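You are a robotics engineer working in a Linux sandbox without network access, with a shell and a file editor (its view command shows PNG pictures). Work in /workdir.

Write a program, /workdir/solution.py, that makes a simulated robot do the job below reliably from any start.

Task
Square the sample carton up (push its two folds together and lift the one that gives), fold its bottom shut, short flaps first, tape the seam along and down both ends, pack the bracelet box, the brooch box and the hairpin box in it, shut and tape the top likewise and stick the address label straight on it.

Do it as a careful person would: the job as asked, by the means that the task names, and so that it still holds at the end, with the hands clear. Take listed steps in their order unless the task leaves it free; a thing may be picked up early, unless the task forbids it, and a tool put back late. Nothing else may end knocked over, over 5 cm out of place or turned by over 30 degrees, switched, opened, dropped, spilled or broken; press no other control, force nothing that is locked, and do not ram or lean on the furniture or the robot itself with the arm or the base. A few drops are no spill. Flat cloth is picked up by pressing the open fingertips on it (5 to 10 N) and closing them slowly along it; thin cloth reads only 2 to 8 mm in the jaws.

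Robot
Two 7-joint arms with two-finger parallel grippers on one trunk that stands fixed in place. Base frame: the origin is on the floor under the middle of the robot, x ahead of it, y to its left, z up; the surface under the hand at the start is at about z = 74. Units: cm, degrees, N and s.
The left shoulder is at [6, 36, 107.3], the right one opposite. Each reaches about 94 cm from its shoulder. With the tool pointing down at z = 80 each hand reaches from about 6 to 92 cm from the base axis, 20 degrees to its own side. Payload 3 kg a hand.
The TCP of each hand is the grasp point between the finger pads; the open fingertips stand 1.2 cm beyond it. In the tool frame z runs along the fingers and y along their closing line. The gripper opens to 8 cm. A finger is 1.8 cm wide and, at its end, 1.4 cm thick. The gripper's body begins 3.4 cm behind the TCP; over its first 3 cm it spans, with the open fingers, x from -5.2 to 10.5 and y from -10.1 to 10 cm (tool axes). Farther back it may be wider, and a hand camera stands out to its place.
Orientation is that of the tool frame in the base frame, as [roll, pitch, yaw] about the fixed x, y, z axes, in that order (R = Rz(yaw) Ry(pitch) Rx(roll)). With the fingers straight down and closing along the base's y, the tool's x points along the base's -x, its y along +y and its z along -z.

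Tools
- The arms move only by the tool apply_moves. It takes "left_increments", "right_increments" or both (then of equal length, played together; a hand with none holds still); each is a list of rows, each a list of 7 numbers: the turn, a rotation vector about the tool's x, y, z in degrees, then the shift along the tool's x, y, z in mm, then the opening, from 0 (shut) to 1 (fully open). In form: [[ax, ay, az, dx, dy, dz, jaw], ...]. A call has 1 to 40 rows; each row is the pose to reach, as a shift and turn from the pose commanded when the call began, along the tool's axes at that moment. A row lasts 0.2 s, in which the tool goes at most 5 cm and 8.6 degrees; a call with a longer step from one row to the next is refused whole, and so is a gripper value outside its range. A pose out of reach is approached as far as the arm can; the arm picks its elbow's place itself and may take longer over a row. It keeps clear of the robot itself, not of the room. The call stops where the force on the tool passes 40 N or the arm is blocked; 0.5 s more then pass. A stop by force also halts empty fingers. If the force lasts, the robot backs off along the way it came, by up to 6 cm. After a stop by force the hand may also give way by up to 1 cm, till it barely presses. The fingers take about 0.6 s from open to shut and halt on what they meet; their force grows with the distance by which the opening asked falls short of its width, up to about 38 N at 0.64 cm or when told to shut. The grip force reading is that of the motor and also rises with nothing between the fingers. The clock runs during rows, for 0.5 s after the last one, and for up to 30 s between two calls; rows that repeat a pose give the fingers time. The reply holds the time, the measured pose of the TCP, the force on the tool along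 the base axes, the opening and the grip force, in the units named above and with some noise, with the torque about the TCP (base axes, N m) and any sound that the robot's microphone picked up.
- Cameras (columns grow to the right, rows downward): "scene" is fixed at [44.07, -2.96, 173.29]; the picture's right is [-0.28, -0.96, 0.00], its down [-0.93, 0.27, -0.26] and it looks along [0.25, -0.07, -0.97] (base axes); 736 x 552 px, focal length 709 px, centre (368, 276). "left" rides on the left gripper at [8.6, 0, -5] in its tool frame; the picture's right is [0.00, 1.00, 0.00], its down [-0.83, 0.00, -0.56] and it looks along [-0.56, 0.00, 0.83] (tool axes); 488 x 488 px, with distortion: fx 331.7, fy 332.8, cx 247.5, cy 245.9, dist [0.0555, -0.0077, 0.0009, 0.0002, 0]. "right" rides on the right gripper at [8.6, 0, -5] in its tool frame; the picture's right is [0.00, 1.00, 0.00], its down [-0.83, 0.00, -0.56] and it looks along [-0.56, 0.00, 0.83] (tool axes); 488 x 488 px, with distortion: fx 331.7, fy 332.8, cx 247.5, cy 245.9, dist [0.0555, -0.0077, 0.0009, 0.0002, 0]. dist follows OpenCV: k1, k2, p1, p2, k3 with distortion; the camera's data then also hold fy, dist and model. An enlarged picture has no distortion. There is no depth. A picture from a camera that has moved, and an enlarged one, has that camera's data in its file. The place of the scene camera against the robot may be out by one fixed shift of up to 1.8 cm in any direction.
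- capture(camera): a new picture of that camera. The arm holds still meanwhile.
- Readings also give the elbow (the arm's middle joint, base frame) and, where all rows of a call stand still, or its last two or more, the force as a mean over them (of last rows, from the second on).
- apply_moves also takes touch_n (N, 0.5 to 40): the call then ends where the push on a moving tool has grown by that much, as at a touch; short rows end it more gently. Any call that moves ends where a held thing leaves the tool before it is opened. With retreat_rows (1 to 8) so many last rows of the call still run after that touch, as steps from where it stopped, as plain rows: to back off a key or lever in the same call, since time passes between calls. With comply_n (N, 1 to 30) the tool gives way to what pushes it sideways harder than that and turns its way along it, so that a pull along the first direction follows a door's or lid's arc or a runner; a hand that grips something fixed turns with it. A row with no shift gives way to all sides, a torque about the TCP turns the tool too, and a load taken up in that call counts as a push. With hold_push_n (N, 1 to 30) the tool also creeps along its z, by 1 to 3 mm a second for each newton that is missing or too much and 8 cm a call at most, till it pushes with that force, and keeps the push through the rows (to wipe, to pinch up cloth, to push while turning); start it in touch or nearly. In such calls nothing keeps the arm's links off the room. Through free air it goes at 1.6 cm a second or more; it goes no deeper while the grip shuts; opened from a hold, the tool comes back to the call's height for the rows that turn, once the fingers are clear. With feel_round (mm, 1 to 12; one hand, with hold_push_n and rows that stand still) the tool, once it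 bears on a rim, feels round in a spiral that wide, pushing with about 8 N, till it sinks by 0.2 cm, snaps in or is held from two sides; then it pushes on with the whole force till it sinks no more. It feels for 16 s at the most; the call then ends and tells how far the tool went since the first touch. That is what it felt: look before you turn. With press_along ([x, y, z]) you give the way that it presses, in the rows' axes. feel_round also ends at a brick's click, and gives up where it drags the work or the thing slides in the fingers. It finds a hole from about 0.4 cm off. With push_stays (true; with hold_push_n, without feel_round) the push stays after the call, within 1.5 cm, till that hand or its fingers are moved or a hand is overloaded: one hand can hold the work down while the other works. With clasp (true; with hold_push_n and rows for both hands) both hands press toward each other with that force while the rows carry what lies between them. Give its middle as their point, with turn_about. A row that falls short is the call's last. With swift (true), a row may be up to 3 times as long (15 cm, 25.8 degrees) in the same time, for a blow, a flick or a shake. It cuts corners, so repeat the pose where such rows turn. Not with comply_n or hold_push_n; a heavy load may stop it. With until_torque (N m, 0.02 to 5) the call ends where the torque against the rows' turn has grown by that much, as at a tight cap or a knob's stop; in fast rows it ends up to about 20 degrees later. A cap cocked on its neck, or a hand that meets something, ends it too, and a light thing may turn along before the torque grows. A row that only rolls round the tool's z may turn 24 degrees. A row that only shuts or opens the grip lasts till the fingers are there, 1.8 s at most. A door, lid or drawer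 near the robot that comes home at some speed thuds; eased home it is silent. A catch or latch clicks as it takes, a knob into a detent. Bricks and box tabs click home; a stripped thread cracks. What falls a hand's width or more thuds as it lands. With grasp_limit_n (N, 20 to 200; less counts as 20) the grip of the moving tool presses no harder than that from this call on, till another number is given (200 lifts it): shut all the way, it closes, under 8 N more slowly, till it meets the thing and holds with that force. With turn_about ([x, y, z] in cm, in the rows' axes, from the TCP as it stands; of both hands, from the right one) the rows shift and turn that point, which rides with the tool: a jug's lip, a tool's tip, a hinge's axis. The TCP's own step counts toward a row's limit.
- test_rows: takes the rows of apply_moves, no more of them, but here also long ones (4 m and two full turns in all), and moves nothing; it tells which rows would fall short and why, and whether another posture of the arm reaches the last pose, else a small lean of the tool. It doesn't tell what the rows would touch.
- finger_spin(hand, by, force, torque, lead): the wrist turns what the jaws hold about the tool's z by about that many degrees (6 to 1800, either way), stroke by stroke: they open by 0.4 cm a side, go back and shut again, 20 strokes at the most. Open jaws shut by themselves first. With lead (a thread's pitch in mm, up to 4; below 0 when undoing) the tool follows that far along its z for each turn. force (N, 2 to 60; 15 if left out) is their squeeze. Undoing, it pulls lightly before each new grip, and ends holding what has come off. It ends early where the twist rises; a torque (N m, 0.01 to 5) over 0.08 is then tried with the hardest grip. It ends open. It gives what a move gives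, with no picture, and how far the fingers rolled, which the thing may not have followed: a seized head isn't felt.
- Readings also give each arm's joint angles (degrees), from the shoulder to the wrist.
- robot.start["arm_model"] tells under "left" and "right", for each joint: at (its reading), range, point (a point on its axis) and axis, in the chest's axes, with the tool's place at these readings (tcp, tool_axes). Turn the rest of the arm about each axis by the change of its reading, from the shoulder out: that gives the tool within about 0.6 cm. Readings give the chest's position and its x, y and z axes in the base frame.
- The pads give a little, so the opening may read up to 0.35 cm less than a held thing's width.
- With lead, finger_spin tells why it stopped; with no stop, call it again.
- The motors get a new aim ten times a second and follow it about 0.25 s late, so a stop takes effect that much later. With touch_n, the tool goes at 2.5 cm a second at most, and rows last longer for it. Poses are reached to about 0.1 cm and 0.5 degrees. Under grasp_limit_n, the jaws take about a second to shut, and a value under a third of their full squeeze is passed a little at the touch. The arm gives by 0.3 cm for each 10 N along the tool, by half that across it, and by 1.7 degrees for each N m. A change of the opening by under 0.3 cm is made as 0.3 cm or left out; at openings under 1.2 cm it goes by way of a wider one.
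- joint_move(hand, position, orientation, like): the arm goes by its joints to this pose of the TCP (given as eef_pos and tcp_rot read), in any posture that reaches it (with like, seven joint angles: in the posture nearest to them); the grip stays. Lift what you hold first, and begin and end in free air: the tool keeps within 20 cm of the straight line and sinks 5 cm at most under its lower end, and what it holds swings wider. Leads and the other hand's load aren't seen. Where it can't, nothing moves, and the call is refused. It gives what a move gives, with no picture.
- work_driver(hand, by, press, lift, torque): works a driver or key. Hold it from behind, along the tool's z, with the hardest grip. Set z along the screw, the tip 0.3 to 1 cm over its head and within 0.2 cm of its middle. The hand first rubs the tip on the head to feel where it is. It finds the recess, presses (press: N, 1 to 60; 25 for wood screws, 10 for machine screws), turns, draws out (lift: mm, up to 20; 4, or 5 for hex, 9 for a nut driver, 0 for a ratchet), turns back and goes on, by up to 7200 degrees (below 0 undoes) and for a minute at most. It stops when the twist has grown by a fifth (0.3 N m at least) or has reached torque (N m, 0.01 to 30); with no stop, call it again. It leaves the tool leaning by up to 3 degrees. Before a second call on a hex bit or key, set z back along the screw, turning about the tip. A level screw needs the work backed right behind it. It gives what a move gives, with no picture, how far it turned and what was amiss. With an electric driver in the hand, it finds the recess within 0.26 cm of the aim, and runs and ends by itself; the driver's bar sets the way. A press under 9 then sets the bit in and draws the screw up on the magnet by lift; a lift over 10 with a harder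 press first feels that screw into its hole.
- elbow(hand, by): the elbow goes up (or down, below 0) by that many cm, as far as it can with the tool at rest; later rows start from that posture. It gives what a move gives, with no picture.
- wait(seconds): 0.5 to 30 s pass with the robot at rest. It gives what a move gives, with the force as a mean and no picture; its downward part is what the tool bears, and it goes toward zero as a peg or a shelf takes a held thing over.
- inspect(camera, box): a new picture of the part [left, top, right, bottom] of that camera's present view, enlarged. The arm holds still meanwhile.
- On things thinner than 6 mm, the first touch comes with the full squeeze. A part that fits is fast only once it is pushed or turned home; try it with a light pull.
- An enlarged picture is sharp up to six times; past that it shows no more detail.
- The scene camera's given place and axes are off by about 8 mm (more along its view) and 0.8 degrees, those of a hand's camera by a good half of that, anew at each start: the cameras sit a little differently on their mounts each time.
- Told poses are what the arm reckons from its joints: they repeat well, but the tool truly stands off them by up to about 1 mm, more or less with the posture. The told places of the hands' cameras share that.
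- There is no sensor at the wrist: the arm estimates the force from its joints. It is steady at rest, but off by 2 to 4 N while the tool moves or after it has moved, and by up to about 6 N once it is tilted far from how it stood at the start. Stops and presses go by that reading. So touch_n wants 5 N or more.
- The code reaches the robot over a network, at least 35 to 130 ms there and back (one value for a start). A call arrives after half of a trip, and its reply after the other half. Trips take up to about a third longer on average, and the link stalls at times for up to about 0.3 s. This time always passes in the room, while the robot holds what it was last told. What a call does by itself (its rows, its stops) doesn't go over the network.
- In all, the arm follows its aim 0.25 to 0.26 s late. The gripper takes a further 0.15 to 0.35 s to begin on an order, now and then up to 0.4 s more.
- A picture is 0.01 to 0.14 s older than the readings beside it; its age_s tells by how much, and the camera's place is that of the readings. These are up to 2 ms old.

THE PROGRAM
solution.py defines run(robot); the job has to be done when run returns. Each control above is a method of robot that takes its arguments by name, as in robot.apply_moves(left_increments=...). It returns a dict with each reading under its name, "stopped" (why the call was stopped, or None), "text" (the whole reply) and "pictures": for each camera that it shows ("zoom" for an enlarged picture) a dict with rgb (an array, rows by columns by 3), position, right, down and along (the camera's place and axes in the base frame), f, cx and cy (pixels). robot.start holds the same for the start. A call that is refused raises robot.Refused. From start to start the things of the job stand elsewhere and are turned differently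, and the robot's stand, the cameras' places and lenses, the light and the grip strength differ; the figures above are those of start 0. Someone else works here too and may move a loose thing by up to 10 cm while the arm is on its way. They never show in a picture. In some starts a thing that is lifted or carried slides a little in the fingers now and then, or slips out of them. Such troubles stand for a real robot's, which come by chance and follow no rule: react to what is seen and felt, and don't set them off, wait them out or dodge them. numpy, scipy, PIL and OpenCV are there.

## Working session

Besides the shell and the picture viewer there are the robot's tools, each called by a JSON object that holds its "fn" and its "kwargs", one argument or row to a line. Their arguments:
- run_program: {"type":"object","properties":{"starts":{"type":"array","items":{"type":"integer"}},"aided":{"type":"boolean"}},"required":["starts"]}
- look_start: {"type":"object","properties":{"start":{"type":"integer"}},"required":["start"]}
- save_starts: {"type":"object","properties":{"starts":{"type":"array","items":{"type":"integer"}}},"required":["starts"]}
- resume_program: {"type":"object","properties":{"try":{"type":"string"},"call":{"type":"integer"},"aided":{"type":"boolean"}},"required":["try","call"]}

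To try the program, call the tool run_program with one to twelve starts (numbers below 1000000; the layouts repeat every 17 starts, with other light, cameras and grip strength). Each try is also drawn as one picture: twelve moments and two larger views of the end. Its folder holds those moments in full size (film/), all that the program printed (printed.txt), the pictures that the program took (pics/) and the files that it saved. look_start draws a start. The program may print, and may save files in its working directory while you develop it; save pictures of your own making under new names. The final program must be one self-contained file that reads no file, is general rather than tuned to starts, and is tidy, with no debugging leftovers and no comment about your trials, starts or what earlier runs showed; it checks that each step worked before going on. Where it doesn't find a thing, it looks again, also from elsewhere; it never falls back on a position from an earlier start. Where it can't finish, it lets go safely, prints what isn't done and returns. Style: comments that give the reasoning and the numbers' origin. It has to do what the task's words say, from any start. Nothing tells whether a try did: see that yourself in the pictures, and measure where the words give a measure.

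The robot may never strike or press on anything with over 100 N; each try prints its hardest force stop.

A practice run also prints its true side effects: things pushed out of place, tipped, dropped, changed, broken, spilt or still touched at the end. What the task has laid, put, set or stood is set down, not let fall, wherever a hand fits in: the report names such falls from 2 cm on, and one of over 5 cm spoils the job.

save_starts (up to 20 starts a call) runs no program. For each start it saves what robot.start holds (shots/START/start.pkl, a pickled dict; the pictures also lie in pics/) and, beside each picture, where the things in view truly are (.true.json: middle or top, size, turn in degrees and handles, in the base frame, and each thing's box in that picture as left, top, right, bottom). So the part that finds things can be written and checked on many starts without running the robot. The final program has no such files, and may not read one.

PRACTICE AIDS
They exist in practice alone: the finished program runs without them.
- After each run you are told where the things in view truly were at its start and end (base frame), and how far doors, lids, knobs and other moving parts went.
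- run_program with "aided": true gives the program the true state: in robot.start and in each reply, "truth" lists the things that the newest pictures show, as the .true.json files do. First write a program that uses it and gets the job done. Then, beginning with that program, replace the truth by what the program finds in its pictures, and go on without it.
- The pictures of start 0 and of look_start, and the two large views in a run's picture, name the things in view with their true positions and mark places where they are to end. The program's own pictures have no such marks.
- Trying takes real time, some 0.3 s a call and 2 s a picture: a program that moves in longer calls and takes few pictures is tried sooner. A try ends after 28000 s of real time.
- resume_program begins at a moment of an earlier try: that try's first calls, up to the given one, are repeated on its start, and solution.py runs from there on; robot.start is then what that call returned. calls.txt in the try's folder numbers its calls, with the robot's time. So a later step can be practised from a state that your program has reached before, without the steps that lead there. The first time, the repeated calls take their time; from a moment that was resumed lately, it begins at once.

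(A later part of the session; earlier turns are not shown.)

```bash
cd /workdir; sed -n 470,980p src/d_job.py
```

```text
                    for hand in HANDS}
        arms.hop(both(k, 2.5), 106, {'left': self.ELBOW_IN})
        arms.move(both(k, -0.25), step=0.5)      # about 6 N
        way = [both(replace(k, c=k.c + t * (goal.c - k.c), heading=k.heading + t * wrap(goal.heading - k.heading)), -0.25)
               for t in np.linspace(0, 1, 9)]
        self.next_carton = goal
        arms.move({hand: [poses[hand] for poses in way] for hand in HANDS}, step=1, turn=3, settle=2)
        arms.move(both(goal, 3), step=0.7)
        self.carton = goal
        self.view_carton()

    # ------------------------------------------------------------ flaps

    def crease_short_flaps(self):
        """Fold both short flaps so far past level that they rest there.

        A crease keeps about two thirds of the angle that it is held at for some seconds. Each hand
        straddles an end wall and closes its inner finger on it, with the flap in between. The top flaps
        come from farther back and lack the walls' friction, so they are pressed closer.
        """
        arms, k = self.arms, self.carton
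        closest = 1.3 if k.stage == 'bottom up' else 1.0

        def both(inner, up, gap=OPEN):
            poses = {}
            for hand in ('right', 'left'):
                m = k.inward(hand)
                # The cameras are on the near side, turned outward a little to clear each other.
                camera = -k.n * cosd(12) - m * sind(12)
                poses[hand] = Pose(k.c + (inner - gap / 2 - 11) * m + (k.rim + up) * Z, tool(m, 8, camera), gap)
            return poses

        def follow(*points, **options):
            poses = [both(*point) for point in points]
            arms.move({hand: [pose[hand] for pose in poses] for hand in HANDS}, **options)
        if min(k.flaps[side] for side in SHORT_FLAPS) < 40:
            arms.hop(both(-2.8, 4.2), k.rim + 20)
            follow((-0.5, 4.0), (1.4, 3.4), (2.4, 2.0), step=0.8)
        else:
            arms.hop(both(2.4, 6), k.rim + 20)
        follow((2.4, -2.2), step=0.8, settle=2)
        follow((1.3, -2.2, 3.2), (closest, -2.2, 2 * closest + 0.6), step=0.8, settle=6)
        arms.wait(8)
        follow((2.3, -2.2), step=1, settle=5)
        follow((2.3, 6), step=1, settle=3)
        self.carton = k.folded(left=100, right=100)
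        self.view_carton(*SHORT_FLAPS)
        if min(self.carton.flaps[side] for side in SHORT_FLAPS) < 86:
            raise Snag('a short flap has sprung back')
        self.creased.add(k.stage)

    def spread_long_flaps(self):
        """Bend the long flaps outward, far past where they should rest, to make room for a hand."""
        arms = self.arms
        k = self.carton

        def both(angle, lean, inward=0, up=0):
            poses = {}
            for hand, side in (('right', 'near'), ('left', 'far')):
                m = k.inward(side)
                poses[hand] = tip_at(k.on_flap(side, angle, 5.5, 1) + (inward + 0.18) * m + up * Z, tool(m, lean, -m), 0.9, OPEN)
            return poses
        arms.hop(both(0, 25, 2, 4), 107)
        way = [both(0, 25, 2)] + [both(*step) for step in (
            (0, 25), (-20, 25), (-40, 25), (-60, 15), (-80, 8), (-100, 0), (-115, 0), (-130, 0))]
        arms.move({hand: [poses[hand] for poses in way] for hand in HANDS}, step=0.8, settle=2)
        arms.move(both(-60, 0, 0, 4))
        self.carton = k.folded(near=-75, far=-75)
        self.view_carton(*LONG_FLAPS)

    @staticmethod
    def behind_flap(k, side, angle, along, out=4.8):
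        """Open jaws on the outside of a long flap. They grip too well to slide, so they follow its arc."""
        m = k.inward(side)
        lean = float(np.interp(angle, (-30, 0, 90), (20, 25, 38)))
        R = tool(m, lean, -Z)
        if angle < -lean:       # the flap's edge lies on the fingers' sides
            point = k.on_flap(side, angle, FLAP, -1) + (FLAP - out) * R[:, 2]
        else:
            point = k.on_flap(side, angle, out, -1)
        return tip_at(point + along * k.a, R, float(np.interp(angle + lean, (70, 110), (-0.9, 0.9))), OPEN)

    def shut_long_flaps(self):
        """Shut both long flaps, one under each hand, then hold both down with the left hand alone."""
        arms, k = self.arms, self.carton
        sides = {'right': 'near', 'left': 'far'}

        def both(angle):
            return {'right': self.behind_flap(k, 'near', angle, 5.5), 'left': self.behind_flap(k, 'far', angle, 0)}
        start = min(k.flaps[side] for side in LONG_FLAPS) - 5
        outside = {hand: pose + (-2.5 * k.inward(sides[hand])) for hand, pose in both(start).items()}
        arms.hop(outside, k.rim + 18)
        way = [both(angle) for angle in np.linspace(start, 90, math.ceil((90 - start) / 15) + 1)]
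        # A short flap that stands too high would jam them, and would then have to be creased again.
        self.creased.discard(k.stage)
        arms.move({hand: [poses[hand] for poses in way] for hand in HANDS}, step=0.8, settle=2)
        self.creased.add(k.stage)
        self.carton = k.folded(near=40, far=40)
        arms.move({hand: pose + (-0.45 * Z) for hand, pose in both(90).items()}, step=0.3)
        arms.wait(8)

        # The left hand lets its flap rise and comes back from the left end, a finger on either side of the seam.
        def straddle(angle):
            return tip_at(k.on_flap('far', angle, 6, -1) - 8 * k.a - 1.7 * k.n, tool(k.a, 20, -k.a), 0.9, 3.4)
        back = [both(angle)['left'] for angle in (75, 60, 45, 30, 15)]
        arms.go('left', back + [back[-1] + (6 * Z + k.n)], step=1.5)
        arms.hop({'left': straddle(10) + 3 * Z}, k.rim + 18)
        arms.go('left', [straddle(angle) for angle in (10, 25, 40, 55, 70, 80, 90)], step=0.8)
        arms.shift('left', -0.6 * Z, step=0.3, settle=2)
        arms.go('right', [arms.aim['right'] + 1.5 * Z, arms.aim['right'] + (8 * Z - 5 * k.n)])
        self.carton, self.next_carton = k.folded(near=90, far=90), self.carton
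        self.view_carton(hands=['right'], apart=18)

    # ------------------------------------------------------------ the tape gun

    def gun_ready(self):
        """Whether the gun lies so that the right hand can take it for taping."""
        gun = self.gun
        return (on_its_plate(gun) and abs(gun.heading) < 40 and gun.p[0] > 40 and gun.p[1] < -44
                and self.arms.spare_reach('right', gun @ gun_grip()) > 0)

    def gun_in_place(self):
        return np.linalg.norm(self.gun.p - self.gun_home.p) < 2.5 and angle_between(self.gun.R, self.gun_home.R) < 10

    def grasp_handle(self, grip):
        """Look at the gun from above, again if it has moved, and shut the jaws on its handle."""
        arms = self.arms
        for attempt in range(4):
            arms.go('right', arms.within_reach('right', self.gun @ grip + 11 * Z), settle=2)
            was, self.gun = self.gun, self.eyes.gun(self.eyes.look('right'), self.gun)
            pose = self.gun @ grip
            if np.linalg.norm(self.gun.p - was.p) < 1.5:
                arms.go('right', pose + 4.5 * Z)
                if not arms.go('right', pose + 1.1 * Z, step=0.5, touch_n=8):
                    break
        else:
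            raise Snag("the fingers do not get down beside the gun's handle")
        arms.go('right', pose, step=0.3)
        arms.grip('right', 0, grasp_limit_n=200)
        if not 1.7 < arms.width('right') < 3.6:       # it measures 2.2 by 3.1
            raise Snag("the gun's handle is not between the fingers")

    def take_gun(self):
        # Leaning 2 degrees more and 0.2 cm deeper than it will hold it, the hand presses on the handle's tail.
        grip = Pose(vec(5.3, 0, -0.15), tool(X, 29, X), 4.8)
        pose = self.gun @ grip
        # Elbow out and wrist turned over: from the usual posture the last joint would not go far enough.
        bearing = heading_of(pose.p - SHOULDER['right'])
        self.arms.hop({'right': pose + 18 * Z}, 104, {'right': [bearing - 50, 45, 38, 120, -90, 10, bearing - 120 - self.gun.heading]})
        self.grasp_handle(grip)
        self.gun_home = self.gun_home or self.gun

    def gun_way(self, gun, grip):
        """The hand's way, in three legs, from just over a lying gun to upright beyond the carton's right end.

        The gun is heavy and might slip, so it stays 4.5 cm over the table, just enough to pass a gift box.
        It is drawn back from the leaflet before it swings round.
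        """
        k, start = self.carton, (gun @ grip).p
        stations = [(*start[:2], gun.heading, 0), (min(start[0], 57), max(start[1], -68), gun.heading, 27),
                    (58, -52, k.heading - 45, 35), (*(k.c + 25 * k.a)[:2], k.heading - 90, 90)]

        def pose(x, y, heading, pitch):
            R = turned(Z, heading) @ turned(Y, pitch)
            return Pose(vec(x, y, TABLE + 4.5 + (R @ (grip.p - NOSE_TIP))[2]), R @ grip.R)
        return [[pose(*values) for values in np.linspace(a, b, 6)] for a, b in itertools.pairwise(stations)]

    def carry_gun(self, legs):
        for leg in legs:
            self.arms.lower_elbow('right', 112)
            self.arms.go('right', leg)

    def lay_gun(self, grip, legs):
        """Take the held gun along a way and lay it down where it was first taken from."""
        arms, pose = self.arms, self.gun_home @ grip
        self.put_down = None
        self.carry_gun(legs)
        arms.go('right', pose + 1.5 * Z)
        arms.go('right', pose + (-1 * Z), step=0.3, touch_n=5)
        arms.grip('right', 4.8)
        arms.go('right', pose.opened(4.8) + 18 * Z, settle=2)
        self.gun = self.eyes.gun(self.eyes.look('right'), self.gun_home)

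    def put_gun_back(self):
        self.arms.park('left')
        self.take_gun()
        self.arms.shift('right', 4.5 * Z, step=1.5)
        self.lay_gun(gun_grip(), [[self.gun_home @ gun_grip() + 4.5 * Z]])

    def tail_grips(self, gun):
        """The ways to take a gun by the tail of its handle, each after the room that it leaves."""
        u, tail = unit(level(gun.R[:, 0])), gun.place(TAIL)
        tail[2] = max(tail[2], TABLE + TIP + 0.5)
        others, own = self.solids(but='gun'), [(gun @ pose, size) for pose, size in (HANDLE, GUN_BODY)]
        for lean, side in itertools.product((10, 0, 20, -10, 30, -25, 40), (-1, 1)):
            pose = Pose(tail, tool(u, lean, side * u), 4.8)
            hand = self.arms.outline('right', pose)
            room = min(self.room_for('right', pose, others), 2 * clearance(hand, own), 6 * (hand[:, 2].min() - TABLE), 2.5)
            yield room - abs(lean - 10) / 100, pose

    def gun_room(self, gun):
        return max(map(first, self.tail_grips(gun)))

    def free_gun(self):
        """Slide a fallen gun by its roll toward the open part of the table.

        On edge it would only rock, so it is first tipped onto a side, onto the plate if there is room.
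        """
        gun, blocks = self.gun, self.solids(but='gun')
        roll, w = gun.place(ROLL), gun.R[:, 2]
        top = roll + min(2.4 / max(abs(w[2]), 0.01), 5.35 / max(np.linalg.norm(level(w)), 0.01)) * Z

        def tipping(shift):
            landing = ring(level(roll + shift) + GUN_LEVEL * Z, 5.35)
            return min(clearance(landing, blocks), self.eyes.margin(landing).min() - 3, 1) - 0.1 * shift @ w

        def sliding(shift):
            passing = min(clearance((gun + t * shift).place(GUN_OUTLINE), blocks) for t in (0.3, 0.6, 1))
            return (self.gun_room(gun + shift) + 2 * min(passing, 0.5) + min(self.eyes.margin(roll + shift) - 12, 0)
                    - 0.1 * np.linalg.norm(level(gun.p + shift) - (58, -55, 0)))
        if abs(w[2]) < 0.5:
            # The fingertips rise a little with the roll's rim as it tips.
            shift = self.pick([8 * side * unit(level(w)) + 0.6 * Z for side in (1, -1)], tipping)
        else:
            shift = self.pick([d * direction(heading) for d in (7, 14) for heading in range(0, 360, 20)], sliding)
        self.nudge(top, shift, blocks + [(gun @ HANDLE[0], HANDLE[1])])
        self.take_stock(1)

    def right_gun(self):
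        """Hang a fallen gun from the tail of its handle and lay it down again, plate down, where it can be taken."""
        arms, gun, blocks = self.arms, self.gun, self.solids(but='gun')
        _, pose = self.pick(self.tail_grips(gun), first)
        arms.give_way('left', pose.p)
        arms.hop({'right': pose + 14 * Z}, max(104, self.carton.height + 14))
        self.grasp_handle(gun.inverse() @ pose)
        length = NOSE_TIP[0] - TAIL[0] + 0.7      # it creeps a little in the jaws
        # It can only swing about the jaws' closing line. That settles on which side the camera must end.
        on_edge, closing = arms.width('right') > 2.65, gun.R.T @ pose.R[:, 1]
        facing = np.sign(closing[2] if on_edge else -closing[1])
        ahead = direction(0 if facing < 0 else -20)       # so the last joint has room
        camera = facing * ahead

        def rising(nose, angle, lean):
            """The hand holds the tail of a gun that stands on its nose, at this angle from the vertical."""
            back, up = length * sind(angle), length * cosd(angle) - NOSE_TIP[2] * sind(angle)
            return Pose(level(nose) - back * ahead + (TABLE + up) * Z, tool(ahead, lean, camera))
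        # The jaws' friction lifts the nose when it is still 20 to 40 degrees short of hanging straight.
        # The hand leans by the first figure, so that the gun hangs nearly straight once the hand is upright.
        held, u = arms.aim['right'], unit(level(gun.R[:, 0]))
        leaning = Pose(held.p + 8 * Z, tool(u, 20, level(held.R[:, 0])))
        arms.go('right', arms.column('right', held, leaning.p[2])
                + arms.column('right', leaning, max(gun.place(ROLLER)[2], TABLE + 3) + length), step=1)
        nose = max((vec(76, y, 0) for y in (-58, -66, -50, -74)),
                   key=lambda nose: min(3, clearance(nose + TABLE * Z + spots(-14 * X, 34, 20), blocks)))
        hanging = spots(0 * X, 16, 16, 4) + length * Z
        arms.carry('right', rising(nose - 8 * ahead, 0, 0) + 3 * Z, hanging, blocks)
        # Leaning the hand brings the nose ahead on whichever side it hung. On the arc that follows, the
        # nose comes down at the same spot whatever its angle.
        arms.go('right', [rising(nose, 0, 40) + 2 * Z] + [
            rising(nose, angle, np.interp(angle, (25, 55), (40, 12))) for angle in range(0, 91, 10)], step=1.5)
        laid = arms.aim['right']
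        if on_edge:
            # Taken across the plate, it now stands on its roller. Past 20 degrees it tips onto the plate.
            arms.go('right', Pose(laid.p + 1.5 * Z + 3 * np.cross(Z, ahead), turned(ahead, -35) @ laid.R), turn=3)
        arms.grip('right', OPEN)
        arms.go('right', [arms.aim['right'] + (-5 * arms.aim['right'].R[:, 2]), laid.opened(OPEN) + (16 * Z + 8 * ahead)], settle=2)
        self.gun = self.eyes.gun(self.eyes.look('right'), lying_at(
            nose - (length + TAIL[0]) * ahead + GUN_LEVEL * Z, heading_of(ahead)))

    # ------------------------------------------------------------ taping

    def check_tape(self):
        gaps = self.eyes.tape_gaps(self.view_carton(), self.carton)
        self.tape_checked = True
        if gaps:
            self.taped.remove(self.carton.stage)
            self.next_carton = self.carton.folded(near=40, far=40)
            raise Snag('there is no tape ' + ' or '.join(gaps))

    def tape_seam(self):
        """Roll the tape up the right end wall, along the seam and down the left end wall, and cut it there."""
        self.shut_long_flaps()
        arms, eyes, k = self.arms, self.eyes, self.carton
        top, grip = k.rim + 0.2, gun_grip()
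        self.next_carton = k.folded(near=40, far=40)

        def roller(s, up, lean=0):
            """The roller's axle s along the way from the middle and `up` over the top; the gun leans forward."""
            R = turned(-k.n, lean) @ np.column_stack([-Z, k.a, -k.n])
            return Pose(k.c - s * k.a + (top + up) * Z - R @ ROLLER, R) @ grip

        def way_back():
            """Clear of the carton, over its top if need be, and home by the legs that the gun has come."""
            held = arms.aim['right'] @ grip.inverse()
            legs = [leg[::-1] for leg in self.gun_way(self.gun_home, grip)[::-1]]
            s = (k.c - held.place(ROLLER)) @ k.a
            if held.p[1] < -44:
                return legs[2 if held.heading > -45 else 1:]
            if s < -11:
                return [[roller(-19, -3)]] + legs
            return [[roller(s + 3, 3.5, 30), roller(0, 3.5), roller(-19, 3.5)]] + legs
        self.take_gun()
        self.put_down = lambda: self.lay_gun(grip, way_back())
        arms.shift('right', 4.5 * Z, step=1.5)
        self.carry_gun(self.gun_way(self.gun, grip))
        arms.go('right', roller(-16, 0.8), settle=3)
        facing, own = eyes.look(*HANDS)
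        turn = eyes.gun_turn(facing, own.tool)
        grip = gun_grip(eyes.gun_slide(own, turn), turn)
        arms.go('right', roller(-15, -5.3, -10))
        # The axle is 12.55 from the middle when the roller touches an end wall; the rest is pressure. Sideways
        # the gun yields in the jaws at about 5 N, so the way leads ever deeper to keep that force up.
        arms.go('right', [roller(-13.2, -5.3, -10), roller(-11.1, -5.3, -10)], step=0.4, settle=2)
        arms.go('right', roller(-10.4, -0.7, -10), step=0.4, settle=1)
        # The roller would catch on the flaps' edge: it passes 0.5 cm over it and then comes down.
        arms.go('right', [roller(-12.2, -0.3, -5), roller(-12.2, 0.8), roller(-11.6, 1.8), roller(-10.6, 1.8)], step=0.4)
        arms.go('right', roller(-10.6, 1.0), step=0.3, settle=2)
        arms.go('right', roller(-2, 1.0), step=0.7)

        # The tape now holds the flaps. The left hand clears the way and steadies the carton from the far side.
        hold = Pose(k.c - 2 * k.a + 6.3 * k.n + (top + 1.5) * Z, tool(-k.n, 35, -Z), 4.8)
        arms.go('left', [arms.aim['left'] + 6 * Z, replace(arms.aim['left'], p=k.c - 16 * k.a + 14 * k.n + (top + 12) * Z)])
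        arms.swing('left', hold + (6 * Z + 3 * k.n), [-20, 60, 50, 80, 20, 90, -110])
        arms.go('left', hold + 1 * Z)
        arms.go('left', hold + (-1 * Z), step=0.4, settle=2)
        grip = gun_grip(eyes.gun_slide(*eyes.look('right'), turn), turn)
        # The blade trails the roller: the gun leans forward to keep it off the wall, and back again to cut.
        # Leaning, it yields in the jaws, so the roller goes well past the edge before it comes down.
        arms.go('right', [roller(3, 1, 20), roller(9, 1, 50)], step=1, turn=3)
        arms.go('right', [roller(11.5, 1, 55), roller(13.4, 0.8, 62), roller(13.2, -0.6, 66), roller(11.6, -0.8, 66),
                          roller(11.2, -2, 66), roller(11, -5, 66)], step=0.4, turn=2, settle=2)
        arms.go('right', [roller(11.4, -5, 54), roller(11.5, -5, 46), roller(11.9, -5, 30)], step=0.5, turn=2, settle=2)
        self.taped.add(k.stage)
        self.tape_checked, self.next_carton = False, None
        arms.go('right', roller(15, -5, 30), step=0.5)
        arms.shift('left', 8 * Z + 3 * k.n)
        self.lay_gun(grip, way_back())

    def turn_over(self):
        """Clamp the end walls between the open hands and roll the carton over about its seam."""
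        arms, k = self.arms, self.carton
        held = 84.5         # a little below the weight's middle, clear of the walls' lower edge
        stood = TABLE + k.rim + CARD - held

        def both(c, z, roll, pitch, off=0):
            poses = {}
            for hand in ('right', 'left'):
                m, edge = k.inward(hand), 0.9 * np.sign(pitch)
                R = tool(m, 90 - pitch, Z)
                # 0.5 cm inside the wall's face gives a clamping force of about 12 N.
                p = (0.5 - 11.36 - off) * m + edge * Z - R @ vec(edge, 0, TIP)
                poses[hand] = Pose(c + z * Z, turned(k.a, roll)) @ Pose(p, R, OPEN)
            return poses
        arms.hop(both(k.c, held, 0, 26, 5), 106, {'right': [9, 46, -8, 94, 56, 88, 32], 'left': [16, 24, 16, 136, 144, 41, 8]})
        arms.move(both(k.c, held, 0, 26), step=0.5, settle=2)
        to = self.work_place
        turned_over = Carton(to, k.heading, 'upright', 180 - k.skew)
        self.next_carton, self.put_down = turned_over, functools.partial(self.lower, *HANDS)
        way = [both(k.c, held + 4, 0, 20)] + [both(to, 94, roll, 0) for roll in (0, 60, 120, 180)] + [both(to, stood + 3, 180, -40)]
        arms.move({hand: [poses[hand] for poses in way] for hand in HANDS}, step=2, turn=6)
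        arms.move(both(to, stood - 0.3, 180, -40), step=0.15, touch_n=6)
        self.put_down = None
        arms.move({hand: arms.aim[hand] + (-3 * k.inward(hand)) for hand in HANDS}, step=0.7)
        self.carton = turned_over
        self.view_carton()

    # ------------------------------------------------------------ label

    def label_grip(self):
        # Any flatter than 50 degrees from the vertical, the hand's body would meet the table.
        R = tool(X, 50, Y)
        return self.label @ Pose(vec(1.6 - LABEL[0] / 2, 0, 0.3) - TIP * R[:, 2], R, 3.6)

    def room_at_label(self, shift=0 * X):
        """What the shut carton, so shifted, leaves of the room that the hand needs before the label."""
        k, pose = self.carton, self.label_grip()
        hand = np.vstack([self.arms.outline('left', pose + back * self.label.R[:, 0]) for back in (0, -3, -6)])
        return clearance(hand, [(lying_at(k.c + shift + (TABLE + 5) * Z, k.heading), vec(LONG, WIDE, WALL) + CARD)])

    def make_room_at_label(self):
        """Slide the shut carton aside by as little as will do."""
        self.view_carton()
        k, others = self.carton, self.solids(but='carton')

        def merit(shift):
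            outline = lying_at(k.c + shift + TABLE * Z, k.heading).place(spots(0 * X, LONG, WIDE))
            return min(self.room_at_label(shift), self.eyes.margin(outline).min() + 2, clearance(outline, others), 3)
        shift = max((d * direction(heading) for d in range(3, 22, 2) for heading in range(-180, -44, 15)), key=merit)
        self.nudge(k.c + (k.rim + CARD / 2) * Z, shift, others, OPEN)
        self.carton = replace(k, c=k.c + shift)
        self.view_carton()

    def stick_label(self):
        """Peel the label off by its overhang and lay it, far end first, along the top's far flap."""
        arms = self.arms
        arms.park('right')
        pose, u = self.label_grip(), self.label.R[:, 0]
        arms.hop({'left': pose + (9 * Z - 6 * u)}, 102, {'left': [-heading_of(pose.p - SHOULDER['left']) - 40, 58, 48, 95, -125, 35, 12]})
        for attempt in range(3):
            was, self.label = self.label, self.eyes.label(self.eyes.look('left'), self.label)
            pose, u = self.label_grip(), self.label.R[:, 0]
            if self.room_at_label() < 0.5:
                return
            if np.linalg.norm(self.label.p - was.p) < 1.5:
                break
            arms.go('left', pose + (9 * Z - 6 * u), settle=2)
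        arms.go('left', pose + (1 * Z - 4 * u))
        arms.go('left', pose, step=1)
        arms.grip('left', 0)
        arms.go('left', [pose.opened(0) + rise for rise in (2 * Z, 5 * Z + u, 9 * Z + 2 * u, 15 * Z + 2 * u)], step=1)
        self.view_carton(hands=['right'], apart=22)
        k = self.carton
        top = k.rim + CARD / 2

        def lay(along, up, gap=0):
            return Pose(k.c + WIDE / 4 * k.n + along * k.a + (top + up) * Z, tool(k.a, 50, k.n), gap)

        def dab(along, up, lean):
            return tip_at(k.c + WIDE / 4 * k.n + along * k.a + (top + up) * Z, tool(-k.a, lean, k.a), 0.9 * (lean > 0), 3.2)
        # Its free end hangs 7.2 cm ahead of the TCP and 8.6 cm below it.
        arms.go('left', lay(-1.7, 13))
        arms.go('left', [lay(-1.7, 8.8), lay(-2, 8.2), lay(-3.2, 6), lay(-4.4, 4), lay(-5, 2.6)], step=0.7)
        # The glue holds the lower finger too: the right hand pins the label while the left one pulls away.
        arms.go('right', [dab(8, 8, 20), dab(4, 1, 20)])
        arms.go('right', dab(4, -0.4, 20), step=0.4, settle=2)
        arms.grip('left', 1)
        arms.go('left', [lay(-6.5, 2.8, 1), lay(-8.5, 3.5, 1), lay(-12, 8, 1), lay(-14, 14, 1)], step=0.5)
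        arms.park('left')
        for along in (4.6, 2.3, 0, -2.3, -4.6):
            arms.go('right', [arms.aim['right'] + 2 * Z, dab(along, 1.5, 0)])
            arms.go('right', dab(along, -0.3, 0), step=0.5, settle=3)
        self.eyes.stuck_label(self.view_carton(), lying_at(k.c + WIDE / 4 * k.n + top * Z, k.heading))
        self.labelled = True

    # ------------------------------------------------------------ all of it

    def next_step(self):
        """What the state of the things calls for."""
        k = self.carton
        astray = self.gun_home and not self.gun_in_place()
        if astray and not self.gun_ready():
            return self.right_gun if self.gun_room(self.gun) > 1 else self.free_gun
        if not self.tape_checked:
            return self.check_tape
        if astray and 'upright' in self.taped:
            return self.put_gun_back
        if k.stage != 'upright' and self.boxes_in_the_way():
            return self.clear_workplace
        if k.stage == 'lying':
            return self.drag_flat if not self.lies_in_place(2.5, 7) else self.open_tube if k.skew < 10 else self.stand_tube
        if 'upright' in self.taped:
            return None if self.labelled else self.stick_label if self.room_at_label() > 0.5 else self.make_room_at_label
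        if k.skew < 80:
            return self.square_up
        if not self.stands_in_place():
            return self.slide_carton
        if k.stage in self.taped:
            return self.turn_over
        if k.stage == 'upright' and self.boxes:
            return self.spread_long_flaps if max(k.flaps[side] for side in LONG_FLAPS) > -50 else self.pack
        return self.tape_seam if k.stage in self.creased else self.crease_short_flaps

    def let_go(self):
        """Set down what is held, open the jaws, and draw the hands back and up."""
        arms = self.arms
        put_down, self.put_down = self.put_down, None
        if put_down and not arms.dropped:
            with contextlib.suppress(*self.troubles):
                put_down()
        arms.dropped = False
        for hand in HANDS:
            with contextlib.suppress(*self.troubles):
                arms.grip(hand, min(OPEN, arms.width(hand) + 2), grasp_limit_n=200)
                if arms.aim[hand].p[2] < 104:
                    arms.shift(hand, -4 * arms.aim[hand].R[:, 2], step=1)
                    arms.rise(110, hand)
            if arms.aim[hand].p[2] < 104:
                with contextlib.suppress(*self.troubles):
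                    arms.unwind(hand, 110)

    def left_undone(self):
        parts = {'shutting and taping the bottom': 'bottom up' in self.taped,
                 **{f'packing the {name} box': name in self.packed for name in BOXES},
                 'shutting and taping the top': 'upright' in self.taped, 'sticking the label on': self.labelled}
        return [part for part, done in parts.items() if not done]

    def do(self, step):
        step()

    def work(self):
        """Work through the steps; after a setback let go, look round and go on from what is seen."""
        for setbacks in range(16):
            try:
                self.take_stock(setbacks)
                for _ in range(30):
                    step = self.next_step()
                    if not step:
                        return
                    self.do(step)
            except self.troubles as trouble:
                print('Setback:', trouble)
                self.let_go()


def run(robot):
    job = Job(robot)
    job.work()
    with contextlib.suppress(*job.troubles):
        job.arms.park(*HANDS)
    undone = job.left_undone()
    print('Not done: ' + ', '.join(undone) + '.' if undone else 'The carton is packed, taped and labelled.')
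```

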